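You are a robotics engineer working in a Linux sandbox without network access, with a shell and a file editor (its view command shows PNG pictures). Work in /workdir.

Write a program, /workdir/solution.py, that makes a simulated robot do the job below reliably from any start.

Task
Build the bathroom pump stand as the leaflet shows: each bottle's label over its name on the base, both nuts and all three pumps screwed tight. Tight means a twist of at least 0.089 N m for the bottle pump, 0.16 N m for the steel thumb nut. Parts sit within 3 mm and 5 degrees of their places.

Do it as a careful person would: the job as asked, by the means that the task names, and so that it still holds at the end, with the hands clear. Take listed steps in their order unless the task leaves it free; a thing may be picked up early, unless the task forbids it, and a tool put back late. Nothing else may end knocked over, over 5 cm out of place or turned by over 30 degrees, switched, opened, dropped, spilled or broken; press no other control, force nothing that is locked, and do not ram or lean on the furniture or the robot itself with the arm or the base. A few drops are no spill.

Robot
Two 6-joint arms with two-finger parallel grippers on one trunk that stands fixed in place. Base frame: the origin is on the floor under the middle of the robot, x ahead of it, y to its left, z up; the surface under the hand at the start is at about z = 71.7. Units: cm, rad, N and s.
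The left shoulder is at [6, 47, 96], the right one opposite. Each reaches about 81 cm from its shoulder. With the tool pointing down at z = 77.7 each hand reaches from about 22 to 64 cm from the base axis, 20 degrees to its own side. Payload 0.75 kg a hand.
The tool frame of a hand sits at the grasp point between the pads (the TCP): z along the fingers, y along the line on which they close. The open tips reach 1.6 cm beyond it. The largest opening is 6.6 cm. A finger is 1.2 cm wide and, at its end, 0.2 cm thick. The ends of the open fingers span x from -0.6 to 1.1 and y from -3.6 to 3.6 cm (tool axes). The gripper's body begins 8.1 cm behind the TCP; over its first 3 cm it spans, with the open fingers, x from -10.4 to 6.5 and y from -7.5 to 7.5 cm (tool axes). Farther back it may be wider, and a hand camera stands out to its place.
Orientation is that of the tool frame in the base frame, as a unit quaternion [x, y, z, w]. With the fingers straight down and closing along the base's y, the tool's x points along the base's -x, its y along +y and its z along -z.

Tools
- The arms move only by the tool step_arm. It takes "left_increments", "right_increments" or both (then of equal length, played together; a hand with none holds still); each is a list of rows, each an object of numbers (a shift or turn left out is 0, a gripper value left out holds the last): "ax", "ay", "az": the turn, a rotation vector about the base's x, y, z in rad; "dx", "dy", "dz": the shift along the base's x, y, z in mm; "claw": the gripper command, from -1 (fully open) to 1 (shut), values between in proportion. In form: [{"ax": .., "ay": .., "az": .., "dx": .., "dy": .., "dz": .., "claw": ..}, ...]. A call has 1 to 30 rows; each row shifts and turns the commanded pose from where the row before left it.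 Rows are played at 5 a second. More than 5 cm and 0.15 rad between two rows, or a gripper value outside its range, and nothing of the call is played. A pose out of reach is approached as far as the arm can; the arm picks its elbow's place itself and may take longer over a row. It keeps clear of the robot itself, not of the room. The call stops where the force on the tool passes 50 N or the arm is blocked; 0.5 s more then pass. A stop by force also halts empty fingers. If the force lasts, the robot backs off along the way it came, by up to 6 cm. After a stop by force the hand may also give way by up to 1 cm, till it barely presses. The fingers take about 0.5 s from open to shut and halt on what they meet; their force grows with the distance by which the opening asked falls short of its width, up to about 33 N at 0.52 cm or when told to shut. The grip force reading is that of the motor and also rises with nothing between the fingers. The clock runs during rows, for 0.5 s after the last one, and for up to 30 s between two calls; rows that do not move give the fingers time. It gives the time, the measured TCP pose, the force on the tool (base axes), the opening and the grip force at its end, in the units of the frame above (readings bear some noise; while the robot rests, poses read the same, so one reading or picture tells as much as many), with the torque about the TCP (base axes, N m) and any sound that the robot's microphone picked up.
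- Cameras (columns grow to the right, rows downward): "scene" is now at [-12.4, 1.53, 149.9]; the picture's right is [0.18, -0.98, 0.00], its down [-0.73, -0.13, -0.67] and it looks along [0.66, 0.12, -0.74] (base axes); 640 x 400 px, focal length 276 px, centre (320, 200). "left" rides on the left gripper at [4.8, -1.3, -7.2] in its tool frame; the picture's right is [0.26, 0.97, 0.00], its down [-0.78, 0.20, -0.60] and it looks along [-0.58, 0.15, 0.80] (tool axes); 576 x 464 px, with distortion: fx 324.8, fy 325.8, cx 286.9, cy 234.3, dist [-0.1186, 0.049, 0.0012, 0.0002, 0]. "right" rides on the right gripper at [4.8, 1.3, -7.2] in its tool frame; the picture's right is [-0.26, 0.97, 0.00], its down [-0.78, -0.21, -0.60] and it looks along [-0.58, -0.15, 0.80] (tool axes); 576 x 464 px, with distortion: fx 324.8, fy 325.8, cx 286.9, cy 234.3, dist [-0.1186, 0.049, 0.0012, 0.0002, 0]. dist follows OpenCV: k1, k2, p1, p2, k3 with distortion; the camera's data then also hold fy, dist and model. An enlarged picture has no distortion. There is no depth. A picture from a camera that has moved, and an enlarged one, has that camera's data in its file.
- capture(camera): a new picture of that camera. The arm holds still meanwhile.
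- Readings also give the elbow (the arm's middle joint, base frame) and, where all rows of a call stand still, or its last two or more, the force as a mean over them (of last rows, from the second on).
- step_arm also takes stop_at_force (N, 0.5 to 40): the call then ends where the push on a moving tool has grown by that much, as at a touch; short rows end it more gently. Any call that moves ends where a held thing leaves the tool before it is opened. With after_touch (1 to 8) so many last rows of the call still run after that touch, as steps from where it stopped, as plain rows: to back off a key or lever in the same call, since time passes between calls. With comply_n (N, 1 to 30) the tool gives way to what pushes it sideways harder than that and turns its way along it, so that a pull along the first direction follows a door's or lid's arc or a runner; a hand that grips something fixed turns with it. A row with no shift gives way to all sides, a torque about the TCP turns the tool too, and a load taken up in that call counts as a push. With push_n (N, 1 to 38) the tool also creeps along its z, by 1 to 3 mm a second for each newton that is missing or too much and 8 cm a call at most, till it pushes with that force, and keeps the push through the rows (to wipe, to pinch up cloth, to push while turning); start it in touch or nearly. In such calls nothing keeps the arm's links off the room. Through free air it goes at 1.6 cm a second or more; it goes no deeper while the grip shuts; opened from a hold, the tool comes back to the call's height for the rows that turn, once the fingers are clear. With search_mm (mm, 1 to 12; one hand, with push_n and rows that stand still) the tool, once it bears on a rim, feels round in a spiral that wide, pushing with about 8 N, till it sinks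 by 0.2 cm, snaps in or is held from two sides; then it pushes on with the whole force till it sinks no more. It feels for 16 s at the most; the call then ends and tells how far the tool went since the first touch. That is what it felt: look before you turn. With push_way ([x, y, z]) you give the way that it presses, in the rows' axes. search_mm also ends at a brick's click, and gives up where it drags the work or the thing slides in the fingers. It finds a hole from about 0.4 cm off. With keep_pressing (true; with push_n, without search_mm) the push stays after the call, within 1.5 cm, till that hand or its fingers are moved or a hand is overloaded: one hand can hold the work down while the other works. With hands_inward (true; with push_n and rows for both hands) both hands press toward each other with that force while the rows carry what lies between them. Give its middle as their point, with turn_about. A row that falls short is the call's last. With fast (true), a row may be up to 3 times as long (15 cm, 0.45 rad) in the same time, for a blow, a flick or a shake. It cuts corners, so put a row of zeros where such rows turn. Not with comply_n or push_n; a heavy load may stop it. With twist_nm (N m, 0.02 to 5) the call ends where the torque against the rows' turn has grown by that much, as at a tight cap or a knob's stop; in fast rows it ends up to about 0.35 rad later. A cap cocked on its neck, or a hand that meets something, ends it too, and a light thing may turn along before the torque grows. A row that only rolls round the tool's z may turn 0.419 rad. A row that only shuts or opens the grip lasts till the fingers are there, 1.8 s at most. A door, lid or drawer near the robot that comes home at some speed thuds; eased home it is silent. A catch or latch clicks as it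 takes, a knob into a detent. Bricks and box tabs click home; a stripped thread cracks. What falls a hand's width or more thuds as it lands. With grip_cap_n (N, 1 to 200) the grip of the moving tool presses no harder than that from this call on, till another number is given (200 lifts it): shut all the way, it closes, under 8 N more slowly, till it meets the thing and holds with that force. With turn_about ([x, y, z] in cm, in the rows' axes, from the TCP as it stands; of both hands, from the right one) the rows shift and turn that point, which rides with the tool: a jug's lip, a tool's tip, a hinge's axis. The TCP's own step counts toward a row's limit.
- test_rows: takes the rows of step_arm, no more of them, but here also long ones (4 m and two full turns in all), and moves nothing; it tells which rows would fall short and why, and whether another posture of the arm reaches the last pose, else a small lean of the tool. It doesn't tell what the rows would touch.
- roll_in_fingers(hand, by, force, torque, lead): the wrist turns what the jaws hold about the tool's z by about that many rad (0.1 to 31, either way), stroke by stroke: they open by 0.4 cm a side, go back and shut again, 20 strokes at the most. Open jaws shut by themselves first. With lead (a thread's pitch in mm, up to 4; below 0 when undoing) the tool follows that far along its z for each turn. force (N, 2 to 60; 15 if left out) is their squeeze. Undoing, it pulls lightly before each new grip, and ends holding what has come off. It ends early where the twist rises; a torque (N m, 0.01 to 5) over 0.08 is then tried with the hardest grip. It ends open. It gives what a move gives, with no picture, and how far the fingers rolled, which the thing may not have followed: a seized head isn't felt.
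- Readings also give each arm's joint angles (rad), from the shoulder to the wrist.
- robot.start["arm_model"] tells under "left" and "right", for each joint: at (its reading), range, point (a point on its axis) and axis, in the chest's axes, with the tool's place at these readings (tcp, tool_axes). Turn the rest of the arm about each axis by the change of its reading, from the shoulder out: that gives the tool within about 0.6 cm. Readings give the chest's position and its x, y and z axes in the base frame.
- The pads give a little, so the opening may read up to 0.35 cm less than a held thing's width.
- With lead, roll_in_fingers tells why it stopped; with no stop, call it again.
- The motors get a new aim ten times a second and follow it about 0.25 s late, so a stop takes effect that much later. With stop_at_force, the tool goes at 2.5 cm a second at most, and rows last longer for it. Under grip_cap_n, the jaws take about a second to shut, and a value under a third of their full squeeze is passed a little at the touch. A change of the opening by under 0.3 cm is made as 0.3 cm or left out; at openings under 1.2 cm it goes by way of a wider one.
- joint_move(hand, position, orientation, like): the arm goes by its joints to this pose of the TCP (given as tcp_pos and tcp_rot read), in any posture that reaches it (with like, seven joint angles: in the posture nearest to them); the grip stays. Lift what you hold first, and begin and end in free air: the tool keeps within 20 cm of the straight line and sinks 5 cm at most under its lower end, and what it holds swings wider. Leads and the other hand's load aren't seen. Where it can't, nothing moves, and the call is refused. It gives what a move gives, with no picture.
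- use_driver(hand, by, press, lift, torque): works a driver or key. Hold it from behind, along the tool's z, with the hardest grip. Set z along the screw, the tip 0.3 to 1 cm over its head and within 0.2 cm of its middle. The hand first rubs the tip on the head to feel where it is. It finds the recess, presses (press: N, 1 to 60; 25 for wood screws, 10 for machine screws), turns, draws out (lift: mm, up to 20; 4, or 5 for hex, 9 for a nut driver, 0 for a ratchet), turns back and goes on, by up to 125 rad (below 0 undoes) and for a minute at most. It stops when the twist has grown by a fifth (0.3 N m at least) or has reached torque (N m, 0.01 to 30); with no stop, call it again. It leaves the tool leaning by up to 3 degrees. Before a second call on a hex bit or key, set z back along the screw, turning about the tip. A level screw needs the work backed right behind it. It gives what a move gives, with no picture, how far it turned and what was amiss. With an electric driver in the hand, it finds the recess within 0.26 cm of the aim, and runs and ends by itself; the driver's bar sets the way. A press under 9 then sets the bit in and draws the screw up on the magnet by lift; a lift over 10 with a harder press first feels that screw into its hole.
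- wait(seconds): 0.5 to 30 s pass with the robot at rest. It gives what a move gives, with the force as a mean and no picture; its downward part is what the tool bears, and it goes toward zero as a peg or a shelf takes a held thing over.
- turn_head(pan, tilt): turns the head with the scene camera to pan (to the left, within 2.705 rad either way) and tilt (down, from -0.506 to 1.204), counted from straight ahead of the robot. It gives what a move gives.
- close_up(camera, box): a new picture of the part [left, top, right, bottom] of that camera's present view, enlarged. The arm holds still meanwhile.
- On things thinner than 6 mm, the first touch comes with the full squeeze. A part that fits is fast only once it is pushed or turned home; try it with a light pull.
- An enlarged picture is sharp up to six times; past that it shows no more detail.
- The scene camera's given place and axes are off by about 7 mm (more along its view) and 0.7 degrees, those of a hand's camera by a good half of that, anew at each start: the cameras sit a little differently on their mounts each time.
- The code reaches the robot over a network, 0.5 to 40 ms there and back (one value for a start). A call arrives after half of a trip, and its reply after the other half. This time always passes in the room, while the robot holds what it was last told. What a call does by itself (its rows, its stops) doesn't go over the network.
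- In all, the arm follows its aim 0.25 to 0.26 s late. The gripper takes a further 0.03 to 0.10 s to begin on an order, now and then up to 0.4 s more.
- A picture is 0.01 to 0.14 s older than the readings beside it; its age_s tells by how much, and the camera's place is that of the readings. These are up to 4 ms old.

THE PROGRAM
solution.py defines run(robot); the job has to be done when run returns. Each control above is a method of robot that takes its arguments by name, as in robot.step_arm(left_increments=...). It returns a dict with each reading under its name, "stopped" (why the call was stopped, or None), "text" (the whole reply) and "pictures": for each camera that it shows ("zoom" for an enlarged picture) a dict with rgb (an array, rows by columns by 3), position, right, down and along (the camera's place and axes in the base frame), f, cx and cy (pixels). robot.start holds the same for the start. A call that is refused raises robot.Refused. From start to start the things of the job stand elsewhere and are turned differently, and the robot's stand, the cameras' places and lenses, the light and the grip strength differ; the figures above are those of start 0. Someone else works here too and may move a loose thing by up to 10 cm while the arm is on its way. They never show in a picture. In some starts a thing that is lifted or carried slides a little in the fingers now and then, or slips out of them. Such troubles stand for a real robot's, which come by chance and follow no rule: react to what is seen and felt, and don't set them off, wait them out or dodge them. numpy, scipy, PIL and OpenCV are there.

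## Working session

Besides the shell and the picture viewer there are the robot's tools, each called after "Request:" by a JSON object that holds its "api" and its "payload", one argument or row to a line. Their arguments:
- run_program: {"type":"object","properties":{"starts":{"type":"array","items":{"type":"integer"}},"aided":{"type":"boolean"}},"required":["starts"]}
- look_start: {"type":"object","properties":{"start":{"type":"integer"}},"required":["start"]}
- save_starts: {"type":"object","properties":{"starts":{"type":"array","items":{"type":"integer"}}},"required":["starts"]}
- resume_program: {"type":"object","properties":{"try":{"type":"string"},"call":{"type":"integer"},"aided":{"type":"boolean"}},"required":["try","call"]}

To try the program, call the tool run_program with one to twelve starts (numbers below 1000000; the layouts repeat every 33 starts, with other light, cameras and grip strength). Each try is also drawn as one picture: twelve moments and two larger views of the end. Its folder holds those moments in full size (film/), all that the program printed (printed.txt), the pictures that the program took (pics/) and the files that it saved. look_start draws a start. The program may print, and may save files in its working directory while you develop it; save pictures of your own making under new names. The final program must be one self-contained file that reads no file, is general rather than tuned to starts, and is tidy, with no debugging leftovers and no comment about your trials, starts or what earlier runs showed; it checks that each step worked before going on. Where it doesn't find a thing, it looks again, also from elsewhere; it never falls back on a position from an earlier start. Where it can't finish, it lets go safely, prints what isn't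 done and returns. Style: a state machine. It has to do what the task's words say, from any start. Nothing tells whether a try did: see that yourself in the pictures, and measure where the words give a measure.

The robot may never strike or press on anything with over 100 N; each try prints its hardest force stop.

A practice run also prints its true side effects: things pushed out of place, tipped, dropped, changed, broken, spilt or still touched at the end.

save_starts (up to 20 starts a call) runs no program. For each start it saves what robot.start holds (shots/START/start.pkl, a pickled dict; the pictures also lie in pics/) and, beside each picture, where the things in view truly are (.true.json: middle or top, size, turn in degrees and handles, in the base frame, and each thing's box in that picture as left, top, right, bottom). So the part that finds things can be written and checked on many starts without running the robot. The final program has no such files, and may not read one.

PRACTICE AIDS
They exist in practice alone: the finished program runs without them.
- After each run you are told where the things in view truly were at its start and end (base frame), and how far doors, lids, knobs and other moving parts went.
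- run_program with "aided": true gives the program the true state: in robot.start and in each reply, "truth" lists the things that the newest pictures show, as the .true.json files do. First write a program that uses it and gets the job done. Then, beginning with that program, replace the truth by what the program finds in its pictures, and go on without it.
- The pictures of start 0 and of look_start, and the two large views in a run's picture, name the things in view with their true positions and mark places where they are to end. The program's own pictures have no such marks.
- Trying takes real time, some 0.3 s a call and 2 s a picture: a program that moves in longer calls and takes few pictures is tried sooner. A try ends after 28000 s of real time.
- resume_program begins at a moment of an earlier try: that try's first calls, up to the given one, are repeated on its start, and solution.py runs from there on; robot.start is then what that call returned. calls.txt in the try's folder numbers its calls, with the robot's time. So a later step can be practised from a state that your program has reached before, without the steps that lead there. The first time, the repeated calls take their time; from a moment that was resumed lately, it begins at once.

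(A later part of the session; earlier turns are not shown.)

```bash
cd /workdir; cat src/g_plan.py
```

```text
# ---------------------------------------------------------------------------------------------
# Planning grasps and ways
# ---------------------------------------------------------------------------------------------

FREE, TIGHT = 2.0, 0.15
PARK = np.array([-0.9, -0.6, 2.05, 0.0, 1.7, 0.0])
TIP_CORNERS = np.c_[box_corners((-0.15, -0.65, 1.0), (0.87, 0.65, 1.6)), np.ones(8)]
PALM_CORNERS = np.c_[PALM.corners, np.ones(32)]
# The play that the joints need for aiming a part at the stand.
STAND_PLAY = np.array([0.05, 0.07, 0.15, 0.05, 0.05, 0.08, 0.03])
# How far a thing is lifted straight up to come free of the stand.
DRAW = {"bottle": 3.0, "plate": 3.2, "nut": 1.6, "pump": 11.3, "holder": 0.8}

# A grasp: the tool's pose in the thing's frame, the width between the pads, and if it suits the stand.
Grasp = collections.namedtuple("Grasp", "tool width cost mounts", defaults=(0.0, True))
Load = collections.namedtuple("Load", "thing grasp body origin")
# A visit takes or leaves a thing at a pose. Its two ways are shifts that lead out to free air.
Visit = collections.namedtuple("Visit", "arm grasp where slot opening empty_way loaded_way cost")


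def any_of(results):
    return next(filter(None, results), None)


def pinches(point, width, depth, closings, leans, cost=0.0, pad=PAD_X, cant=0.0):
    """Grasps round a point, closing across the thing's z and leaning about the line of closing."""
    return [Grasp(pose(point) @ turn_z(2 * PI * k / closings) @ turn_x(cant) @ turn_y(PI + lean)
                  @ shift(-pad, 0, -depth), width, cost + 0.8 * abs(lean) + 12 * abs(cant))
            for k in range(closings) for lean in sorted({s * rad(a) for a in leans for s in (-1, 1)})]


@functools.lru_cache(None)
def grasps_of(name):
    """The grasps of a kind of thing in which the fingers touch it with their pads alone."""
    if name == "bottle":
        found = (pinches((0, 0, 10.2), 2 * BOTTLE_HALF, 0.7, 4, (0, 20, 45, 65, 90))
                 + pinches((0, 0, 12.6), 2 * NECK_RADIUS, 1.0, 24, (0, 20, 40, 55), 0.6))
        found += [grasp._replace(mounts=False) for z, cost in ((6, 1), (2.5, 2))
                  for grasp in pinches((0, 0, z), 2 * BOTTLE_HALF, 0.7, 4, (45, 65, 90, 115, 135), cost)]
    elif name == "plate":
        found = [grasp for x in (0, -3.1, 3.1, -6, 6, -9, 9, -11.5, 11.5) for cant in (0, -0.13, 0.13, -0.26, 0.26)
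                 for grasp in pinches((x, 0, 0.25), 4.8, 1.1 - 1.4 * abs(cant), 2, (0, 15, 30, 42),
                                      0.4 * abs(x) + max(abs(x) - 6, 0), cant=cant)]
        found += [grasp for x in (0, -3.1, 3.1) for grasp in pinches((x, 0, 0.4), 4.8, 1.37, 2, (0,), 4 + abs(x))]
        found += [grasp._replace(mounts=False) for x in (-10, 10)
                  for grasp in pinches((x, 0, 0.25), 5.55, 1.05, 4, (0, 15, 25), 8) if abs(grasp.tool[0, 1]) > 0.5]
    elif name == "holder":
        found = [grasp for x in (0, -2, 2, -4, 4) for cant in (0, -0.15, 0.15)
                 for grasp in pinches((x, 0, 10.3), 5.0, 0.7 - 2.5 * abs(cant), 2, (0, 15, 30, 45),
                                      0.6 * abs(x), cant=cant)]
        found += [grasp for x in (-10.65, 10.65) for grasp in pinches((x, 0, 5), 5.0, 0.7, 2, (60, 90, 120), 2)
                  if grasp.tool[0, 2] * x < 0]
    elif name == "base":
        found = [grasp for x in (0, -1, 1, -2, 2)
                 for grasp in pinches((x, 0, 1.7), 5.4, 0.9, 2, (0, 5, 10, 20), 0.3 * abs(x))]
        found += [grasp for x in (-POST_X, POST_X) for grasp in pinches((x, 0, 10.8), 1.18, 1.0, 24, (0, 20, 35))]
    elif name == "nut":
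        found = (pinches((0, 0, 0.9), 2 * NUT_RADIUS, 1.0, 24, (0,), pad=0)
                 + pinches((0, 0, 0.95), 2 * NUT_RADIUS, 1.1, 24, (20, 40, 55), 0.3)
                 + pinches((0, 0, 0.95), 2 * NUT_RADIUS, 1.25, 24, (47,), 4))
        found += [grasp._replace(mounts=False) for grasp in pinches((0, 0, 0.6), 2 * NUT_RADIUS, 1.2, 12, (140, 180))]
    else:
        found = pinches((0, 0, 0.8), 2 * COLLAR_RADIUS, 1.0, 24, (105, 120, 140), -1)
        for z, width, cost in ((-1.25, 1.12, 1), (-4.5, 0.44, 3), (-8, 0.44, 4)):
            found += pinches((0, 0, z), width, 1.0, 24, (40, 65, 90, 115, 140), cost)
        found += [Grasp(turn @ shift(1.15, 0, 0.8) @ turn_y(-PI / 2) @ turn_z(s * PI / 2) @ shift(-PAD_X, 0, -1.2),
                        COLLAR_TOP, 3.5) for turn in turned(EYE, 2 * PI, PI / 12) for s in (-1, 1)]
        found = [grasp._replace(mounts=False) for grasp in found]
        found += pinches((0, 0, 0.8), 2 * COLLAR_RADIUS, 1.0, 24, (30, 45, 60, 75, 90), -0.4)
    body = KINDS[name].shape.solid
    return [g for g in found if fingers_solid(round(g.width + 0.5, 1)).at(g.tool).gap(body, 0.3) > 0.12]


class Planner:
    def __init__(self, arms, world):
        self.arms, self.world, self.mishaps = arms, world, []

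    def room(self, arm, q, opening, obstacles, limit=FREE, load=None, floor=None):
        """The least room round the hand, the forearm and the load, up to a limit."""
        parts = list(zip(arm.parts(q, opening), (0, 0.6, 0.8)))
        if load:
            parts.append((load.body.at(arm.forward(q) @ inv(load.grasp.tool)), 0))
        for part, margin in parts:
            height = part.low[2] - margin - (self.world.table if floor is None else floor)
            limit = min(limit, height if height < TIGHT else max(1, height - 1))
            for obstacle in obstacles:
                limit = min(limit, part.gap(obstacle, max(limit, 0) + margin + 0.01) - margin)
        return limit

    def _walk(self, arm, tool, offsets, opening, obstacles, floor, least, carried):
        """Yields for one shift of the hand after another its room, and if all is free there, till it is barred."""
        joints = arm.inverse(np.array([pose(offset) @ tool for offset in offsets]))
        for offset, q, usable in zip(offsets, joints, arm.passable(joints) & (arm.slack(joints).min(1) > least - 0.12)):
            room = free = self.room(arm, q, opening, obstacles, floor=floor) if usable else -np.inf
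            if room < least:
                return
            if carried:
                solid = carried[0].at(pose(offset))
                gaps = np.array([solid.gap(obstacle, FREE) for obstacle in obstacles])
                if (gaps < carried[1]).any():
                    return
                free = min(room, gaps.min(), solid.low[2] - floor - 1)
            yield room, free >= FREE

    def way_out(self, arm, tool, opening, obstacles, floor, least=TIGHT, lift=0.0, carried=None):
        """The shifts that lead the hand up by lift and on to free air, with their cost; or None.

        carried is the solid in the hand, with the gap that it has to keep from each obstacle.
        """
        setting = opening, obstacles, floor, least
        rise = spaced((0, 0, 0), UP * lift, 0.4 if lift < 1 else 1.2)
        rooms = [room for room, _ in self._walk(arm, tool, rise, *setting, carried if lift < 1 else None)]
        if len(rooms) < len(rise):
            return None
        back, home = -tool[:3, 2], unit((arm.shoulder - tool[:3, 3]) * (1, 1, 0))
        directions = [(0, UP), (0.3, back)] if carried else [(0, back), (0.3, UP)]
        directions.append((0.5, unit(UP + 0.5 * home)))
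        if carried or least < 0:
            level = [turn_z(angle)[:3, :3] @ home for angle in rad([0, 30, -30, 60, -60, 90, -90, 135, -135, 180])]
            directions += [(0.8, way) for way in level] + [(1.0, unit(way + 0.7 * UP)) for way in level]
        best = None
        for extra, direction in directions:
            offsets = rise[-1] + np.outer((0.5, 1, 1.6, 2.3, *np.arange(3, 24, 1.3)), direction)
            tightest = min(rooms)
            for offset, (room, free) in zip(offsets, self._walk(arm, tool, offsets, *setting, carried)):
                tightest = min(tightest, room)
                cost = extra + 3 * max(0, 1 - tightest) ** 2 + 0.02 * norm(offset)
                if best and cost > best[1] - 0.1:
                    break
                if free:
                    best = ([rise[-1], offset] if lift else [offset]), cost
                    break
        return best

    def visit(self, arm, thing, grasp, where, slot=None, bold=False):
        """How the arm gets to and from the thing at this pose, or None. Bold, it may nudge small parts."""
        tool, solid = where @ grasp.tool, self.world.body(thing).at(where)
        small = [t for t in self.world.nuts + self.world.pumps if bold and t.slot is None]
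        others, floor = self.world.solids(thing, *small), min(self.world.table, solid.low[2])
        q, least = arm.inverse(tool), 0 if bold else TIGHT
        openings = [min(FULL_OPENING, grasp.width + play) for play in (2.2, 1.4, 0.8)]
        rooms = [self.room(arm, q, opening, others + [solid], floor=floor) for opening in openings]
        opening = openings[int(np.argmax(rooms))]
        empty = max(rooms) >= least and self.way_out(arm, tool, opening, others + [solid], floor, least)
        if not empty:
            return None
        if thing is self.world.base:
            return Visit(arm, grasp, where, slot, opening, empty[0], [], empty[1])
        if self.world.on_stand(where):
            lifts, gaps = [DRAW[thing.kind.name]], 0.6
        else:
            lifts, gaps = [0.8, 0], np.array([solid.gap(other, 0.5) for other in others]) - (0.3 if bold else 0.06)
        for extra, lift in enumerate(lifts):
            loaded = self.way_out(arm, tool, grasp.width, others, floor, least, lift, (solid, gaps))
            if loaded:
                return Visit(arm, grasp, where, slot, opening, empty[0], loaded[0], empty[1] + loaded[1] + extra)
        return None

    def strains(self, poses, grasps, lift, bold=False):
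        """For each pose, and each grasp by each arm, the strain of being there and a little above."""
        tools, widths, costs, mounts = (np.array(column) for column in zip(*grasps))
        result = np.full((len(poses), len(self.arms), len(grasps)), np.inf)
        for row, where in zip(result, poses):
            placed = where @ tools
            tips = (placed[:, 2] @ TIP_CORNERS.T).min(1) - np.abs(placed[:, 2, 1]) * widths / 2
            fits = np.minimum(tips, (placed[:, 2] @ PALM_CORNERS.T).min(1) - 0.6) > self.world.table - 0.1
            play = STAND_PLAY if self.world.on_stand(where) else -0.015 if bold else 0.03
            if self.world.on_stand(where):
                fits &= mounts
            both = np.array([placed[fits], shift(z=lift) @ placed[fits]])
            for cells, arm in zip(row, self.arms):
                cells[fits] = arm.strain(arm.inverse(both), play).max(0) + costs[fits] + self._distrust(arm, both[0])
        return result.reshape(len(poses), -1)

    def _distrust(self, arm, tools):
        """A cost for tool poses like those in which this arm has had more than one mishap."""
        apart = [norm((tools - visit.where @ visit.grasp.tool) * (1, 1, 1, 0.1), axis=(1, 2))
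                 for visit in self.mishaps if visit.arm is arm]
        return 1.5 * np.maximum(np.exp(-np.square(apart)).sum(0) - 1, 0)

    def can_take(self, thing):
        grasps = grasps_of(thing.kind.name)
        strains = self.strains([thing.pose], grasps, 0.8)[0]
        hands = list(itertools.product(self.arms, grasps))
        easiest = [hands[k] for k in strains.argsort() if strains[k] < 20]
        return any(self.visit(arm, thing, grasp, thing.pose) for arm, grasp in easiest)

    def blockers(self, thing):
        """The loose things that have to go before this one can be taken, the nearest first."""
        movable = self.world.loose + [self.world.holder]
        gaps = {t: thing.solid.gap(t.solid, 18) for t in movable if t.solid and t is not thing}
        result = sorted((t for t in gaps if gaps[t] < 18), key=lambda t: (t is not self.world.holder, -gaps[t]))
        for spared in [None] + result:
            with self.world.supposing(gone=[t for t in result if t is not spared]):
                free = self.can_take(thing)
            if free:
                result = [t for t in result if t is not spared]
            elif spared is None:
                return []
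        return sorted(result, key=gaps.get)

    def route(self, thing, bearer=None, aside=None, bold=False):
        """The first two visits of the easiest way to bring a thing to its slot, or None.

        It may be put down and taken anew twice on its way. bearer is the arm that already holds
        it. With aside it first has to go to a place on the table that this function accepts.
        """
        grasps = grasps_of(thing.kind.name) + ([bearer.load.grasp] if bearer else [])
        stops = functools.partial(Stops, self, thing, grasps, bold)
        slots, extra = self.world.slots(thing)
        origin = stops([thing.pose], [0], 0.8)
        goal = stops([self.world.base.pose @ slot for slot in slots], extra, DRAW[thing.kind.name] + 1, slots)
        if bearer:
            origin.begin_in(bearer)
        visits = None if aside else cheapest_visits([origin, goal])
        if visits or not (bearer or bold or self.can_take(thing)):
            return visits
        spots, extra = self.world.spots(thing, bearer.load.origin if bearer else thing.pose,
                                        bold and thing is self.world.holder)
        if not spots:
            return None
        table = stops(spots, extra, 3.0)
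        if not aside:
            return cheapest_visits([origin, table, goal]) or cheapest_visits([origin, table, table, goal])
        for _ in range(40):
            visits = cheapest_visits([origin, table, goal]) or cheapest_visits([origin, table])
            if not visits or aside(visits[1].where):
                return visits
            table.shun(visits[1].where)
        return None

    def awkwardness(self, where):
        """How badly a stand at this pose suits the arms: up to 0 all is well, from 1 on it should be moved.

        The plate needs room beside the robot's deck, and each thread an arm that reaches it from above.
        A stand that points at an arm and ends just out of its reach leaves no table for handing parts over.
        """
        wrists = put(where, [(x, 0, 16 + HAND_LENGTH) for x in (-POST_X, *self.world.pockets, POST_X)])
        reaches = np.array([norm(wrists - arm.shoulder, axis=1) for arm in self.arms])
        near = self.world.deck.high[0] + 2.3 - put(where, PLATE.solid.corners)[:, 0].min()
        far = (reaches.min(0).max() - 57.5) / 2.2
        in_the_way = max(min(3.2 - abs(reach.max() - 75.3), np.ptp(reach) - 20) for reach in reaches)
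        return max(near, far, in_the_way)

    def slide(self):
        """The two visits that shift the empty base over free table to where it suits the arms better, or None.

        Held by its middle pocket it can go any way; held by a post it can only be drawn lengthwise.
        """
        base, others, steps = self.world.base, self.world.solids(self.world.base), range(-8, 9)
        gaps, present = [base.solid.gap(other, 2.5) - 0.1 for other in others], self.awkwardness(base.pose)

        def berth(move):
            return base.pose @ shift(*move[:2]) @ turn_z(move[2] / POST_X)

        def is_free(move):
            solids = [BASE.solid.at(berth(share * move)) for share in (1, 0.75, 0.5, 0.25)]
            return all(solid.gap(other, 2.5) > gap for solid in solids for other, gap in zip(others, gaps))

        for by_post in (False, True):
            moves = np.array(list(itertools.product(steps, *([[0], [0]] if by_post else [steps, range(-6, 7, 2)]))))
            costs = norm(moves, axis=1) + [10 * (max(-0.5, self.awkwardness(berth(move))) - present) for move in moves]
            best = list(itertools.islice((k for k in costs.argsort() if costs[k] < -2 and is_free(moves[k])), 40))
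            if best:
                grasps = [grasp for grasp in grasps_of("base") if (grasp.width < 2) == by_post]
                stops = functools.partial(Stops, self, base, grasps, False, lift=3.0)
                visits = cheapest_visits([stops([base.pose], [0]), stops(list(map(berth, moves[best])), costs[best])])
                if visits:
                    return visits
        return None

    def escape(self, arm):
        """The shifts that lead from where the hand is to free air without getting tighter, or None."""
        tool, load = arm.tool, arm.load
        others = self.world.solids(load and load.thing)
        least = min(-0.1, self.room(arm, arm.q, arm.opening, others) - 0.2)
        lift, carried = 0, None
        if load:
            where = tool @ inv(load.grasp.tool)
            solid = load.body.at(where)
            carried = solid, np.array([solid.gap(other, 0.5) for other in others]) - 0.2
            if self.world.on_stand(where):
                seat = self.world.base.pose @ self.world.slots(load.thing)[0][0]
                lift = max(1, seat[2, 3] + DRAW[load.thing.kind.name] - where[2, 3])
        found = self.way_out(arm, tool, arm.opening, others, self.world.table, least, lift, carried)
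        return found and found[0]

    def travel(self, arm, goal, margin):
        """Joint angles, from the arm's own to the goal, between which it can glide, or None."""
        obstacles, opening = self.world.solids(arm.load and arm.load.thing), arm.opening
        ends = [arm.q, goal]
        places = [arm.forward(q)[:3, 3] for q in ends]
        rooms = [self.room(arm, q, opening, obstacles, margin, arm.load) - 0.4 for q in ends]

        def roomy(q):
            place = arm.forward(q)[:3, 3]
            need = min(margin, *(room + 0.12 * norm(place - end) for room, end in zip(rooms, places)))
            return self.room(arm, q, opening, obstacles, need, arm.load) >= need

        vias = [arm.solve(shift(z=z) @ arm.forward(q)) for q in ends for z in (4, 10)]
        for q, share in itertools.product(ends + [np.mean(ends, 0)], (0.2, 0.5, 1)):
            vias.append(q + share * (np.array([0, -0.45, 1.7, 0, 0, 0]) - q) * (0, 1, 1, 0, 0, 0))
        vias += [np.r_[q[0], -0.45, 1.7, 0, 1.5, q[5] / 2] for q in ends]
        scatter = np.random.default_rng(0).normal(scale=np.outer(np.linspace(0.05, 0.3, 90), (1, 1, 1, 2, 2, 2)))
        nodes, least = list(ends), np.minimum(arm.slack(arm.q), 0) - 0.05

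        @functools.lru_cache(None)
        def open_between(a, b):
            path = arm.sweep(nodes[a], nodes[b], 2.0, 0.12)[:-1]
            return all((arm.slack(q) > least).all() and roomy(q) for k in (0, 2, 1, 3) for q in path[k::4])

        for batch in (vias, np.vstack([q + scatter for q in ends])):
            nodes += [q for q in batch if q is not None and (arm.slack(q) > 0).all() and roomy(q)]
            scaled = np.array(nodes) * (1.5, 1.5, 1, 0.6, 0.6, 0.5)
            path = shortest_open_path(0.3 + norm(scaled[:, None] - scaled, axis=2), open_between)
            if path:
                return [nodes[k] for k in path]
        return None

    def stroke(self, thing, thread, turns, rise, skew):
        """The best grip from above for one of these clockwise turns of a mounted thing, or None.

        Gives a visit, and the least and the most turn that the hand can make from it. A skew from the
        thread's directions of grip lets the fingers past a neighbour's spout.
        """
        angles, options, opening = np.arange(-59, 60) * 0.1, [], thread.width + 1.4
        swings = np.array([nudged(thing.pose, np.r_[0, 0, 0, -angle * UP]) for angle in angles])
        for arm, closing, lean in itertools.product(self.arms, thread.closings, rad([0, -7, 7, -14, 14, -22, 22])):
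            tool = shift(z=thread.height - 1) @ turn_z(closing + skew) @ turn_y(PI + lean) @ shift(-PAD_X, 0, -1)
            joints = arm.inverse(swings @ tool)
            strain = np.maximum(arm.strain(joints), arm.strain(arm.inverse(shift(z=rise) @ swings @ tool)))
            if np.isfinite(strain[59]):
                barred = ~np.isfinite(strain) | ~(np.abs(joints - joints[59])[:, 5] < np.abs(angles) + 0.5)
                span = [way * 0.1 * (np.argmax(np.r_[barred[59::way], True]) - 1) for way in (-1, 1)]
                for turn, angle in zip(turns, np.clip(turns, *span)):
                    cost = (25 * abs(lean) + abs(turn - angle) + 0.1 * abs(turn) + strain[59 + int(5 * angle)]
                            + 0.5 * norm(arm.q[:3] - joints[59, :3]))
                    if abs(angle) >= min(0.45, abs(turn)):
                        options.append((cost, arm, Grasp(tool, thread.width), angle, span))
        for _, arm, grasp, angle, span in sorted(options, key=lambda option: option[0])[:12]:
            ways = [self.way_out(arm, swings[k] @ grasp.tool, opening, obstacles, self.world.table)
                    for k, obstacles in ((59, self.world.solids()), (59 + int(10 * angle), self.world.solids(thing)))]
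            if all(ways):
                return Visit(arm, grasp, thing.pose, thing.slot, opening, ways[0][0], [rise * UP], 0), span
        return None

    def viewpoint(self, arm, points, distance, others, wish, margin=3.0):
        """Joint angles from which the hand's camera sees these points well, or None.

        wish gives a cost for each direction toward the camera and each posture.
        """
        middle = points.mean(0)
        sights = np.array([pose(middle) @ turn_z(azimuth) @ turn_y(PI + tilt) @ shift(z=-distance * farther)
                           for farther in (1, 1.3, 1.7) for tilt in rad([14, 30, 46, 60, 70])
                           for azimuth in np.arange(12) * PI / 6 + 6 * tilt])
        eyes = sights[:, :3, 3]
        rolls = np.array([roll @ turn_x(-0.31) @ inv(arm.camera_mount) for roll in turned(EYE, 2 * PI, PI / 8)])
        joints = arm.inverse(sights[:, None] @ rolls)
        moves = np.abs(joints - arm.q) @ (0.3, 0.3, 0.3, 0.15, 0.15, 0.12)
        costs = (0.5 * arm.strain(joints) + np.nan_to_num(moves + wish(unit(eyes - middle)[:, None], joints))
                 + 2.5 * (norm(eyes - middle, axis=1, keepdims=True) / distance - 1))
        obstacles, tested = self.world.solids(), set()
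        for _ in range(600):
            row, column = np.unravel_index(costs.argmin(), costs.shape)
            if costs[row, column] > 30:
                break
            if row not in tested:
                tested.add(row)
                hidden = np.any([solid.hides(points, eyes[row]) for solid in others], 0).mean()
                costs[row] += 6 * hidden if hidden < 0.85 else np.inf
            elif self.room(arm, joints[row, column], arm.opening, obstacles, margin) < margin:
                costs[row, column] = np.inf
            else:
                return joints[row, column]
        return None


class Stops:
    """Poses at which a thing may be taken or left, with a cost for each pose (row) and each hand (column).

    A hand is an arm with a grasp. The costs begin as guesses and are put right as visits are tried.
    """

    def __init__(self, planner, thing, grasps, bold, poses, extra, lift, slots=None):
        self.planner, self.thing, self.bold, self.poses, self.slots = planner, thing, bold, np.array(poses), slots
        self.hands, self.visits = list(itertools.product(planner.arms, grasps)), {}
        self.sides = np.array([arm.sign for arm, _ in self.hands])
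        self.costs = planner.strains(poses, grasps, lift, bold) + np.c_[extra]

    def begin_in(self, bearer):
        self.costs[0] = [0 if arm is bearer and grasp is bearer.load.grasp else np.inf for arm, grasp in self.hands]
        self.visits[0, self.costs.argmin()] = None

    def try_visit(self, row, column):
        """Plans one visit. If it is hard, that arm's other visits to the same spot of table get dearer."""
        arm, grasp = self.hands[column]
        visit = self.planner.visit(arm, self.thing, grasp, self.poses[row], self.slots and self.slots[row], self.bold)
        self.visits[row, column] = visit
        self.costs[row, column] += 0.7 * visit.cost - 0.5 if visit else np.inf
        near = norm(self.poses[:, :2, 3] - self.poses[row, :2, 3], axis=1) < 3
        if not (self.slots or near.all()):
            self.costs[np.ix_(near, self.sides == arm.sign)] += 0.04 * min(visit.cost, 2) if visit else 0.08

    def shun(self, where):
        """Bars this pose, and makes those like it dearer."""
        apart = norm((self.poses - where) * (8, 8, 8, 1), axis=(1, 2))
        self.costs += np.c_[np.where(apart > 0, 1.5 * np.exp(-apart / 10), np.inf)]


def cheapest_visits(stages):
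    """The first two visits of the cheapest chain that leads through one of each of these stops, or None."""
    links = [np.flatnonzero(np.isfinite(before.costs).any(0) & np.isfinite(after.costs).any(0))
             for before, after in zip(stages, stages[1:])]
    patience = 5000 if stages[0].bold else 1500
    for _ in range(patience if all(map(len, links)) else 0):
        chain = cheapest_chain(stages, links)
        untried = [(stops, row, column) for stops, row, column in chain if (row, column) not in stops.visits]
        if not untried:
            return [stops.visits[row, column] for stops, row, column in chain[:2]] or None
        stops, row, column = min(untried, key=lambda entry: len(entry[0].poses))
        stops.try_visit(row, column)
    return None


def cheapest_chain(stages, links):
    """Picks a row at each of the stops, and from the columns of each link one that leads to the next.

    Gives (stops, row, column) for both ends of each link, or nothing if every chain is barred.
    """
    totals, choices = np.zeros(len(stages[0].poses)), []
    for before, after, columns in zip(stages, stages[1:], links):
        leaving = totals[:, None] + before.costs[:, columns]
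        arriving = leaving.min(0) + after.costs[:, columns]
        totals = arriving.min(1)
        choices.append((before, after, columns, leaving, arriving))
    row, chain = totals.argmin(), []
    if not np.isfinite(totals[row]):
        return []
    for before, after, columns, leaving, arriving in reversed(choices):
        k = arriving[row].argmin()
        source = leaving[:, k].argmin()
        chain = [(before, source, columns[k]), (after, row, columns[k])] + chain
        row = source
    return chain


def shortest_open_path(lengths, is_open):
    """The shortest chain of open links from node 0 to node 1, or None."""
    for _ in range(900):
        totals, before = dijkstra(lengths, indices=0, return_predecessors=True)
        if np.isinf(totals[1]):
            break
        path = [1]
        while path[0]:
            path.insert(0, before[path[0]])
        shut = next((link for link in sorted(zip(path, path[1:]), key=min) if not is_open(*link)), None)
        if not shut:
            return path
        lengths[shut] = np.inf
    return None
```

```bash
cd /workdir; sed -n 420,610p src/i_job.py
```

```text
        if abs(arm.opening - self.place.opening) > 0.3:
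            arm.set_opening(self.place.opening)
        self.driver.travel(arm, arm.solve(pose(way[-1]) @ thing.pose @ grasp.tool))
        if not self._still_mounted(arm):
            raise Mishap(f"the {thing.name} isn't on its thread")
        if norm(difference(self.place.slot, thing.slot)[3:]) > 0.2 or bool(turns) != bool(self._turns_to_front()):
            return State.GRIP
        if not turns and (arm.idle_torque is None or not thing.twisted):
            arm.feel_idling()
        self.place = self.place._replace(where=pose(thing.pose[:3, 3], self.place.where[:3, :3]))
        self.stand_at_grip = self.eyes.stand_seen
        self.driver.reach(arm, self.place.where @ grasp.tool, way)
        return State.LIFT if turns else State.TURN

    def lift(self):
        """Lifts a pump's collar off its neck and turns it so that the spout will end at the front."""
        thing, world, arm, turns = self.thing, self.world, self.place.arm, np.array(self._turns_to_front())
        angles, seen = np.clip(turns, *self.span), inv(world.base.pose) @ thing.pose
        angle = angles[(np.abs(turns - angles) + 0.1 * np.abs(turns)).argmin()]
        neck = np.array([min(world.pockets, key=lambda pocket: abs(pocket - thing.slot[0, 3])), 0.0])
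        neck += -0.1 * unit(thing.slot[:2, 2]) if is_perched(thing.slot) else 0.6 * (seen[:2, 3] - neck)
        slot = shift(*neck, PUMP_SEAT + PUMP_TRAVEL) @ turn_z(heading(thing.slot[:3, 0]))
        self.tries[State.LIFT, thing] += 3
        self.pick = self.place = self.place._replace(slot=slot)
        self._take_hold()
        thing.doubt()
        self.offset, held, eased = EYE, inv(arm.load.grasp.tool), 0.0
        while self._lower(0, 1.7) < 0.9 and eased < 0.3:
            arm.twist(held, -0.12)
            eased += 0.12
            self.place = self.place._replace(slot=slot @ turn_z(eased))
        self.eyes.see_stand(arm, self._slot())
        if self._height() < 0.9 or not eased and norm(difference(self.eyes.stand_seen, self.stand_at_grip)) > 0.4:
            self._lower(0, 0)
            return State.RELEASE
        self.tries[State.LIFT, thing] -= 2
        arm.take_stock()
        arm.twist(held, angle + eased)
        self.place = self.place._replace(slot=slot @ turn_z(-angle), where=self._slot() @ turn_z(-angle))
        return State.SEAT

    def turn(self):
        """One stroke: grips, turns clockwise as far as the wrist goes or till it is tight, and lets go."""
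        thing, thread, arm = self.thing, THREADS[self.thing.kind.name], self.place.arm
        held, leeway, forth = inv(self.place.grasp.tool), LEEWAYS["nut"], self.span[1]
        fresh = not thing.twisted
        if fresh:
            arm.bear_down(0.05)
            forth += self._wind_back(held) if thing in self.world.pumps else 0
        arm.set_opening(0, grip_cap_n=200 if thing.twisted > 1.6 * thread.run else thread.force)
        if abs(arm.opening - thread.width) > 0.35:
            thing.doubt()
            raise Mishap(f"the fingers didn't close on the {thing.name}")
        depth = (0.2 if thing.twisted < thread.run / 2 else 0.05) + thread.pitch * forth / (2 * PI)
        arm.press(held, shift(z=-depth) @ arm.tool @ held, leeway)
        if fresh:
            arm.bear_down(0.15)
        angle, stopped = self._screw(held, forth)
        if fresh and thing in self.world.nuts and (arm.tool @ held)[2, 3] > self.place.where[2, 3] + 0.45:
            return self._set_on_anew(angle)
        sunk = min(thing.slot[2, 3] - thread.seat, thread.pitch * angle / (2 * PI))
        self.world.mount(thing, shift(z=-sunk) @ thing.slot @ turn_z(-angle))
        arm.relax()
        arm.set_opening(self.place.opening)
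        goes_on = thing in self.world.nuts and not stopped and thing.twisted < 1.4 * thread.run
        if goes_on and self.eyes.stand_stays(self.stand_at_grip):
            arm.twist(held, -angle)
            arm.take_stock()
            self.place = self.place._replace(where=shift(z=-sunk) @ self.place.where)
            arm.steer(held @ shift(z=1), self.place.where @ shift(z=1), leeway, 0.1, 3)
            return State.TURN
        self.driver.withdraw(arm)
        if not self._still_mounted(arm):
            raise Mishap(f"the {thing.name} has left its thread")
        thing.tight = thing.tight and thing.slot[2, 3] - thread.seat < (0.45 if thing.twisted > thread.run else 0.3)
        if thing.twisted > 3 * thread.run and not thing.tight:
            return State.GIVE_UP
        return State.REVIEW if thing.tight else State.GRIP

    def _set_on_anew(self, angle):
        """Keeps hold of a nut that has risen off its stud with the hand."""
        thing, slot = self.thing, self.thing.slot @ turn_z(-angle)
        self.pick = self.place = self.place._replace(slot=slot, where=self.world.base.pose @ slot)
        self.place.arm.load = Load(thing, self.place.grasp, self.world.body(thing), self.place.where)
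        thing.doubt()
        return State.SEAT

    def _wind_back(self, held):
        """Turns a collar back by its idle turn, in a grip so slack that it slips if the thread has caught."""
        arm, angle = self.place.arm, min(IDLE_TURN, -self.span[0])
        arm.set_opening(0, grip_cap_n=3)
        arm.relax(0.3)
        arm.twist(held, -angle)
        arm.twist(held, 0.12)
        return angle - 0.12

    def _screw(self, held, room):
        """Turns in ever smaller steps as the seat comes near; gives the turn, and whether the part has stopped."""
        thing, thread, arm = self.thing, THREADS[self.thing.kind.name], self.place.arm
        twists, angle, bearing = [0.0] * 6, 0.0, False
        while room - angle > 0.05:
            if thing.twisted > thread.run + 1 and not bearing:
                arm.bear_down(thread.bearing)
                bearing = True
            step = min(room - angle, 0.07 if twists[-1] > 0.08 else np.clip(thread.run - thing.twisted, 0.2, 1.2))
            twists.append(arm.twist(held, step) - arm.idle_torque)
            angle, thing.twisted = angle + step, thing.twisted + step
            reached = min(twists[-2:]) > thread.aim or twists[-1] > thread.aim + 0.06
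            if reached or min(twists[-6:]) > 0.1 or arm.opening < thread.width - 0.35:
                self.tries[State.TURN, thing] += 1
                margin = 0.05 / self.tries[State.TURN, thing]
                thing.tight = reached or np.mean(sorted(twists)[-3:]) > thread.tight + margin
                return angle, True
        return angle, False

    def recover(self):
        """After a mishap: tries again with what is held, or puts it down; takes empty hands out of the way."""
        for arm in self.rig.arms:
            if arm.holds and self._is_in_bottle(arm):
                return State.RELEASE
            if arm.holds:
                self.tries[self.thing, self.thing.moves] += 1
                tries = self.tries[self.thing, self.thing.moves]
                if tries < 3:
                    self.driver.get_clear(arm)
                    self.world.move(self.thing, arm.tool @ inv(arm.load.grasp.tool))
                    self.eyes.review()
                    self.place, self.aside = None, self.aside or (anywhere if tries > 1 else None)
                    if self.world.base.solid and (tries == 1 or self.thing is not self.world.plate):
                        return State.CARRY
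                if tries < 6:
                    return State.PUT_BACK
            if arm.load:
                arm.load = None
                self.thing.lose()
            if arm.opening < FULL_OPENING - 0.3 and self.rig.reply[arm.side + "_grip_force"] > 5:
                arm.set_opening(arm.opening + 1.2)
        if self.tries[State.RECOVER] > 60:
            return State.FINISH
        for arm in self.rig.arms:
            self.driver.park(arm)
        return State.REVIEW if self.calibrated else State.START

    def _is_in_bottle(self, arm):
        aimed = self.thing in self.world.pumps and self.place and self.place.slot is not None and self.world.base.solid
        return aimed and self.world.on_stand(arm.tool @ inv(arm.load.grasp.tool)) and self._height() < 2.3

    def put_back(self):
        """Takes the hand back to where it gripped, and as far down as its load allows."""
        arm, way = self.pick.arm, self.pick.loaded_way
        self.planner.mishaps += [self.pick] * 2
        where = self.pick.where @ self.pick.grasp.tool @ inv(arm.load.grasp.tool)
        sag = arm.load.body.at(self.pick.where).low[2] - arm.load.body.at(where).low[2]
        self.place = self.pick._replace(where=shift(z=max(sag, 0)) @ where, slot=None)
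        tool = self.place.where @ arm.load.grasp.tool
        self.driver.travel(arm, arm.solve(pose(way[-1]) @ tool))
        self.driver.pass_through(arm, tool, [way[0], 0.1 * UP])
        return State.RELEASE

    def inspect(self):
        """With the hands clear, sees whether every part is still in its place."""
        for arm in self.rig.arms:
            self.driver.park(arm)
        self.eyes.review()
        for thing in self.eyes.misplaced() if self.world.base.solid else []:
            self.tries[State.INSPECT, thing] += 1
            if self.tries[State.INSPECT, thing] < 2:
                thing.doubt()
        finished = all(t.done for t in self.world.parts) and not self.world.holder_away
        return State.FINISH if finished else State.CHOOSE

    def give_up(self):
        if self.given_up or not self.calibrated:
            return State.FINISH
        self.given_up = True
        return State.CHOOSE

    def finish(self):
        for arm in self.rig.arms:
                self.driver.park(arm)
        undone = [f"the {t.name} isn't {'in place' if t.slot is None else 'tight'}"
                  for t in self.world.parts if not t.done]
        if self.world.holder_away:
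            undone.append("the holder isn't back in its place")
        print("Not done: " + "; ".join(undone) if undone else "The pump stand is built.")
        return State.END


def run(robot):
    Job(robot).run()
```

```bash
cd /workdir; cat src/f_world.py; grep -n "def \|^class " src/h_eyes.py
```

```text
# ---------------------------------------------------------------------------------------------
# What is known about the things on the table
# ---------------------------------------------------------------------------------------------

ZONE = ((19, -64), (82, 70))
SEAT, NUT_SEAT, NUT_TRAVEL, PUMP_SEAT, PUMP_TRAVEL = 0.8, POST_TOP + PLATE_THICKNESS, 0.62, 12.85, 0.8
FINISHED_STAND = Solid.around([box_corners((-12.8, -3.35, 0), (12.8, 3.35, POCKET_FLOOR)),
                               box_corners((-12.8, -2.6, 0), (12.8, 2.6, 14)),
                               box_corners((-7.8, -3, 14), (7.8, 1.5, PUMP_SEAT + PUMP_TOP))], 1.0)
UPRIGHT, LOOSE = (0.6, 0.6, 0.2, 0.01, 0.01, 0.1), (0.6, 0.6, 0.6, 0.15, 0.15, 0.15)


def pump_lying(height, lean=0.0):
    return shift(z=height) @ turn_y(PI / 2 + lean) @ shift(z=-0.8) @ turn_z(PI)


def nut_on_rim(lean=0.0):
    return shift(z=NUT_RADIUS + 0.4 * lean) @ turn_y(PI / 2 + lean) @ shift(z=-0.9)


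def is_perched(slot):
    """Tells whether a pump at this pose on the base hangs on the rim of its bottle's neck."""
    return slot[2, 2] > 0.95 and slot[2, 3] + 3 * norm(slot[:2, 2]) > PUMP_SEAT + PUMP_TRAVEL + 0.6


class Kind:
    """A sort of thing: how it looks and how it may rest on the table.

    rests holds groups of resting poses, the likeliest first, in which its patterns are sought. A fit
    counts from the given quality on, and the thing is looked at from the given distance.
    """

    def __init__(self, name, shape, quality, distance, *rests, sketch=None, patterns=None):
        self.name, self.shape, self.sketch, self.patterns = name, shape, sketch or shape, patterns or [shape]
        self.quality, self.distance, self.rests = quality, distance, rests

    def spread(self, where):
        """How far a pose found by the search may be off."""
        tilted = self.name != "holder" and abs(where[2, 2]) < 0.998
        return LOOSE if self.name == "pump" or tilted else UPRIGHT


EYE, NUT_FLIPPED = np.eye(4), shift(z=NUT_TOP) @ turn_x(PI)
NUT_FALLEN = [NUT_FLIPPED] + turned(nut_on_rim(), 2 * PI, 0.22) + turned(shift(z=0.56) @ turn_y(0.84), 2 * PI, 0.3)
KINDS = {kind.name: kind for kind in (
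    Kind("leaflet", LEAFLET, 0.68, 45, turned(turn_z(-2.7), 2.3, 0.025)),
    Kind("holder", HOLDER, 0.62, 40,
         turned(EYE, PI, 0.06) + turned(shift(z=11.25) @ turn_y(PI / 2) @ shift(z=-5.35), 2 * PI, 0.1),
         turned(shift(z=4.47) @ turn_x(1.76), 2 * PI, 0.06) + turned(shift(z=10.7) @ turn_x(PI), PI, 0.06)),
    Kind("base", BASE, 0.6, 36, turned(EYE, PI, 0.045)),
    Kind("plate", PLATE, 0.7, 34, turned(shift(z=REST_HEIGHT), PI, 0.045), turned(EYE, PI, 0.045),
         [rest for tilt in (turn_y(0.07), turn_x(0.35)) for rest in turned(shift(z=0.85) @ tilt, 2 * PI, 0.05)]),
    Kind("bottle", BOTTLE, 0.62, 28, turned(EYE, PI / 2, 0.17),
         [rest for height, lean in ((2.3, 0), (3.8, 0.3), (3.8, -0.2))
          for rest in turned(shift(z=height) @ turn_y(PI / 2 + lean) @ shift(z=-6), 2 * PI, 0.09)],
         patterns=[bottle_shape(creases=True)]),
    Kind("nut", NUT, 0.74, 21, [EYE], [shift(z=0.6)], NUT_FALLEN),
    Kind("pump", PUMP, 0.58, 27, [rest for height in (1.42, 2.05) for rest in turned(pump_lying(height), 2 * PI, 0.05)],
         [rest for height, lean in ((2.8, 0), (1.5, 0.15), (1.9, -0.15), (2.9, 0.17), (2.6, -0.2))
          for rest in turned(pump_lying(height, lean), 2 * PI, 0.06)],
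         sketch=pump_shape(sketch=True), patterns=[pump_shape(sketch=True, tube_tone=tone) for tone in (1, -1)]))}

# How a part may sit, from its slot, if it has got stuck on its way in.
ASKEW = {"bottle": [shift(z=rise) @ turn @ turn_x(lean) @ turn.T for turn in turned(EYE, 2 * PI, PI / 8)
                    for rise, lean in ((0.1, 0.06), (0.2, 0.11), (1.5, 0.1), (1.3, 0.2))] + [shift(z=1.6)],
         "plate": [shift(z=rise) @ turn_y(lean) for rise, lean in ((1.7, 0), (2.2, 0), (0.9, 0.075), (0.9, -0.075))]}


class Thing:
    """A thing on the table. Its pose is None while it is lost; slot is its pose on the base."""

    def __init__(self, kind, name=None):
        self.kind, self.name = KINDS[kind], name or kind
        self.last_pose, self.unexplored, self.warmth, self.moves, self.twisted = None, 1.0, 0.0, 0, 0.0
        self.lose()

    def lose(self):
        self.pose, self.solid = None, None
        self.doubt()

    def doubt(self):
        """Keeps no more of what is known about the thing than roughly where it is."""
        self.slot, self.examined, self.tight = None, False, False
        self.front_known = self.kind.name != "bottle"

    def set_pose(self, where):
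        self.pose, self.last_pose, self.solid = where, where, self.kind.shape.solid.at(where)

    @property
    def shape(self):
        return LABELLED_BOTTLE if self.kind.name == "bottle" and self.front_known else self.kind.shape

    @property
    def done(self):
        return self.slot is not None and (self.tight or self.kind.name in ("bottle", "plate"))


class World:
    def __init__(self, shoulder_height):
        self.table, self.deck, self.rest = 72.0, DECK.at(shift(z=shoulder_height)), None
        self.leaflet, self.holder, self.base, self.plate = (Thing(n) for n in ("leaflet", "holder", "base", "plate"))
        self.bottles = [Thing("bottle", name + " bottle") for name in ("body wash", "conditioner", "shampoo")]
        self.nuts, self.pumps = [Thing("nut") for _ in range(2)], [Thing("pump") for _ in range(3)]
        self.steps = [self.bottles, [self.plate], self.nuts, self.pumps]
        self.parts = sum(self.steps, [])
        self.things = [self.leaflet, self.holder, self.base] + self.parts
        self.pockets, self.holder_home = [POCKET_PITCH, 0, -POCKET_PITCH], None
        xs, ys = (np.arange(low + 2, high, 2.0) for low, high in zip(*ZONE))
        self.grid, self.grid_shape = np.array(list(itertools.product(xs, ys, [0.0]))), (len(xs), len(ys))
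        self.unseen, self.bare = np.ones(len(self.grid)), np.zeros(len(self.grid), bool)

    def shrunk(self, marks):
        """Marks on the grid as a table, without those at the rim of a marked area."""
        return cv2.erode(marks.reshape(self.grid_shape).astype(np.uint8), np.ones((3, 3)))

    def solids(self, *left_out):
        left_out += tuple(self.riders()) if self.holder in left_out else ()
        things = [t.solid for t in self.things if t.solid and t not in left_out]
        return things + [self.deck] + ([self.rest] if self.rest else [])

    @property
    def mounted(self):
        return [t for t in self.parts if t.slot is not None]

    @property
    def loose(self):
        return [t for t in self.parts if t.slot is None and t.solid]

    @property
    def holder_away(self):
        if self.holder_home is None or self.holder.pose is None:
            return self.holder_home is not None
        return norm(difference(self.holder.pose, self.holder_home) * (1, 1, 1, 10, 10, 10)) > 2.5

    def riders(self):
        """The small parts that lie in the holder and go where it goes."""
        small = [t for t in self.nuts + self.pumps if t.solid and self.holder.solid]
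        return [t for t in small
                if (np.abs(put(inv(self.holder.pose) @ t.pose, (0, 0, 0.8)) - 5 * UP) < (10.5, 4.6, 4.2)).all()]

    def body(self, thing):
        """The solid that moves with a thing, in its own frame."""
        if thing is not self.holder:
            return thing.kind.shape.solid
        pieces = [put(inv(thing.pose) @ t.pose, piece) for t in self.riders() for piece in t.kind.shape.pieces]
        return Solid.around(HOLDER.pieces + pieces, HOLDER.step)

    def move(self, thing, where):
        """Moves a thing together with what is on it."""
        for rider in self.riders() if thing is self.holder else []:
            rider.set_pose(where @ inv(thing.pose) @ rider.pose)
        for part in self.mounted if thing is self.base else []:
            part.set_pose(where @ part.slot)
        thing.set_pose(where)

    def mount(self, thing, slot):
        thing.slot, thing.examined = slot, True
        thing.set_pose(self.base.last_pose @ slot)

    @contextlib.contextmanager
    def supposing(self, moved=(), gone=(), finished=False):
        """Within this, some things are moved or gone, and the stand may be as good as finished."""
        saved = [dict(vars(t)) for t in self.things]
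        for thing, where in moved:
            self.move(thing, where)
        for thing in gone:
            thing.solid = None
        if finished:
            self.base.solid = FINISHED_STAND.at(self.base.pose)
        try:
            yield
        finally:
            for thing, state in zip(self.things, saved):
                vars(thing).update(state)

    def stand(self):
        """The shape of the base with the bottles and the plate that are on it, and those things."""
        members = [t for t in self.mounted if t.kind.name in ("bottle", "plate")]
        return Shape.joined([(BASE, EYE)] + [(t.kind.shape, t.slot) for t in members]), members + [self.base]

    def slots(self, thing):
        """The poses, in the base's frame, in which this thing may be let go, with a cost for each."""
        if thing is self.holder:
            return [inv(self.base.pose) @ (thing.pose if self.holder_home is None else self.holder_home)], [0]
        if thing in self.bottles:
            return [shift(self.pockets[self.bottles.index(thing)], 0, SEAT)], [0]
        if thing is self.plate:
            return [shift(z=POST_TOP) @ turn_z(yaw) for yaw in (0, PI)], [0, 0]
        if thing in self.nuts:
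            places, z = (-POST_X, POST_X), NUT_SEAT + NUT_TRAVEL
        else:
            places, z = self.pockets, PUMP_SEAT + PUMP_TRAVEL
        taken = [t.slot[0, 3] for t in self.mounted if t.kind is thing.kind and t is not thing]
        slots = [shift(x, 0, z) @ turn for x in places if all(abs(x - other) > 1 for other in taken)
                 for turn in turned(EYE, 2 * PI, PI / 12)]
        return slots, [self._crowding(thing, slot) + 0.3 * (slot[0, 0] < 0.99) for slot in slots]

    def _crowding(self, thing, slot):
        """A cost for putting a pump where the hand will have to pass it with the next ones."""
        waiting = [t.pose[:3, 3] for t in self.loose if thing in self.pumps and t in self.pumps and t is not thing]
        side = np.sign(put(inv(self.base.last_pose), np.mean(waiting, 0))[0]) if waiting else 0
        return 0.08 * abs(slot[0, 3]) + 0.22 * (side * slot[0, 3] + POCKET_PITCH)

    def slot_at(self, thing, where):
        """The slot in which a thing seen at this pose sits, or None. Once it is screwed on, a rough match does."""
        local, lean = inv(self.base.last_pose) @ where, 0.05 if thing in self.bottles else 0.09
        off = 0.5 if thing in self.pumps else 0.35
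        if thing.twisted > 2 * PI:
            off, lean = 0.8, 0.15
        for slot in self.slots(thing)[0]:
            if thing in self.pumps and is_perched(local) and norm(local[:2, 3] - slot[:2, 3]) < 1:
                return local
            if thing in self.nuts + self.pumps:
                height = np.clip(local[2, 3], NUT_SEAT if thing in self.nuts else PUMP_SEAT, slot[2, 3])
                slot = shift(slot[0, 3], 0, height) @ turn_z(heading(local[:3, 0]))
            if (np.abs(difference(local, slot)) < (off, off, off, lean, lean, 0.08)).all():
                return slot
        return None

    def on_stand(self, where):
        """Tells whether a thing at this pose stands in the base or sits on it."""
        x, y, z = put(inv(self.base.last_pose), where[:3, 3])
        return abs(x) < POST_X + 1 and abs(y) < 1 and z > 0.3 and where[2, 2] > 0.95

    def spots(self, thing, origin, cramped):
        """The free poses in which a thing that lay at origin may be put down, with a cost for each.

        cramped also allows those close to other things.
        """
        def same_side_up(lying, step):
            return max((lying @ turn for turn in turned(EYE, 2 * PI, step)), key=lambda m: m[2, :3] @ origin[2, :3])

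        if thing is self.plate and self.rest:
            moves = list(itertools.product((-3, 0, 3), (-1.7, 0, 1.7), (-0.2, 0, 0.2)))
            poses = [self.rest.where @ shift(x, y, REST_HEIGHT) @ turn_z(yaw) for x, y, yaw in moves]
            return poses, 0.2 * norm(moves, axis=1)
        rests = [same_side_up(pump_lying(COLLAR_RADIUS) @ shift(z=2), PI / 12) if thing in self.pumps else EYE]
        if thing in self.bottles and origin[2, 2] < 0.7:
            rests.append(same_side_up(shift(z=BOTTLE_HALF) @ turn_y(PI / 2) @ shift(z=-7), PI / 2))
        if thing in self.nuts and origin[2, 2] < -0.5:
            rests += [nut_on_rim(0.17) @ turn for turn in turned(EYE, 2 * PI, PI / 6)]
        if thing is self.holder:
            rests = [pose((0, 0, origin[2, 3] - HOLDER.solid.at(origin).low[2]), origin[:3, :3])]
        turns = [turn for rest in rests for turn in turned(rest, 2 * PI, PI / 2 if thing in self.nuts else PI / 6)]
        body, others = self.body(thing), self.solids(thing)
        outlines = [body.at(turn).points[::len(body.points) // 50] for turn in turns]
        bare = self.bare | (thing.solid.distance(self.grid + UP * (self.table + 0.3)) < 2.5)
        bare = bare.reshape(self.grid_shape) if cramped else self.shrunk(bare)
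        poses, costs, berth = [], [], 38 if thing is self.holder else 0
        places = set(itertools.product(range(25, 62, 4), range(-60, 58, 4)))
        if thing in self.nuts:
            places |= set(itertools.product(range(25, 52, 2), range(-14, 15, 2)))
        if cramped:
            places |= {place for place in itertools.product(range(25, 62, 2), range(-60, 58, 2))
                       if norm(place - origin[:2, 3]) < 20}
        for x, y in sorted(places):
            for turn, outline in zip(turns, outlines):
                points = outline + (x, y, self.table)
                cells = np.round((points - self.grid[0])[:, :2] / 2).astype(int)
                if (cells >= 0).all() and (cells < bare.shape).all() and bare[tuple(cells.T)].all():
                    low, high = points.min(0) - 6, points.max(0) + 6
                    near = [other for other in others if (high > other.low).all() and (low < other.high).all()]
                    gap = min([6] + [other.distance(points).min() for other in near])
                    if cramped and gap > 1:
                        gap = min([6] + [body.at(shift(x, y, self.table) @ turn).gap(other, 6) for other in near])
                    if gap > (1 if cramped else 2):
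                        poses.append(shift(x, y, self.table) @ turn)
                        costs.append(0.3 * (6 - gap) + 0.02 * abs(norm((x, y) - self.base.pose[:2, 3]) - berth))
        return poses, costs
7:class Driver:
12:    def __init__(self, rig, planner):
16:    def pass_through(arm, tool, offsets):
23:    def withdraw(self, arm):
33:    def get_clear(self, arm):
38:    def park(self, arm):
42:    def travel(self, arm, q):
48:    def _travel(self, arm, q):
55:    def reach(self, arm, tool, way):
77:def warmth(colours):
83:def lettering(view, face, others):
94:def pump_likeness(where, view, others):
96:    def darkness(places, least):
107:def nut_likeness(where, view, others):
120:def fallen_nuts(shape, rests, charts, count):
128:def merit(kind, fit, views, others):
134:def spout_evidence(where, view, others):
151:def spout_turn(where, views, others, trust=0.0):
157:class Eyes:
160:    def __init__(self, rig, world, driver):
166:    def turn_head(self, tilt):
170:    def _enlarge(self, name, middle, share):
176:    def _picture(self, name, camera, points, margin):
183:    def _arms(self):
188:    def hand(self, arm, points, margin=2.5):
192:    def scene(self, points, margin=2.5):
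196:    def survey(self):
208:    def look_at(self, points, distance, others, wish, arms=None, margin=2.5, room=3.0):
217:    def _search(self, thing, rests, views, zone, count=8, demand=1.0):
242:    def _is_new(self, thing, where, refuted=()):
244:        def count(places):
253:    def refute(self, thing):
258:    def _adopt(self, thing, where):
274:    def find(self, view, things, zone=ZONE):
293:    def _find_on_stand(self):
307:    def review(self):
332:    def explore(self, thing):
353:    def _locate(self, thing, views):
380:    def _read_label(self, bottle, views):
401:    def examine(self, thing):
406:        def wish(toward, _):
430:    def adjust(self, thing, views, spread, least=15):
443:    def _track_stand(self, view):
448:        def fitted(guess):
465:    def stand_stays(self, since):
470:    def see_stand(self, arm, spot):
495:    def _fit_mounted(self, thing, guess, views):
520:    def see_mounted(self, arm, thing):
525:    def misplaced(self):
531:    def see_load(self, arm):
540:        def fitted(guess):
558:    def _set_load(self, arm, where):
562:    def _fit_swing(self, arm, view, error, spread):
578:    def _fit_base(self, view, guess=None):
589:    def first_survey(self):
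600:    def calibrate(self):
608:        def from_afar():
617:            def wish(toward, joints):
644:    def _correct_scene(self, fit, measured):
653:    def _read_base(self, views):
655:        def tint(x, y):
```

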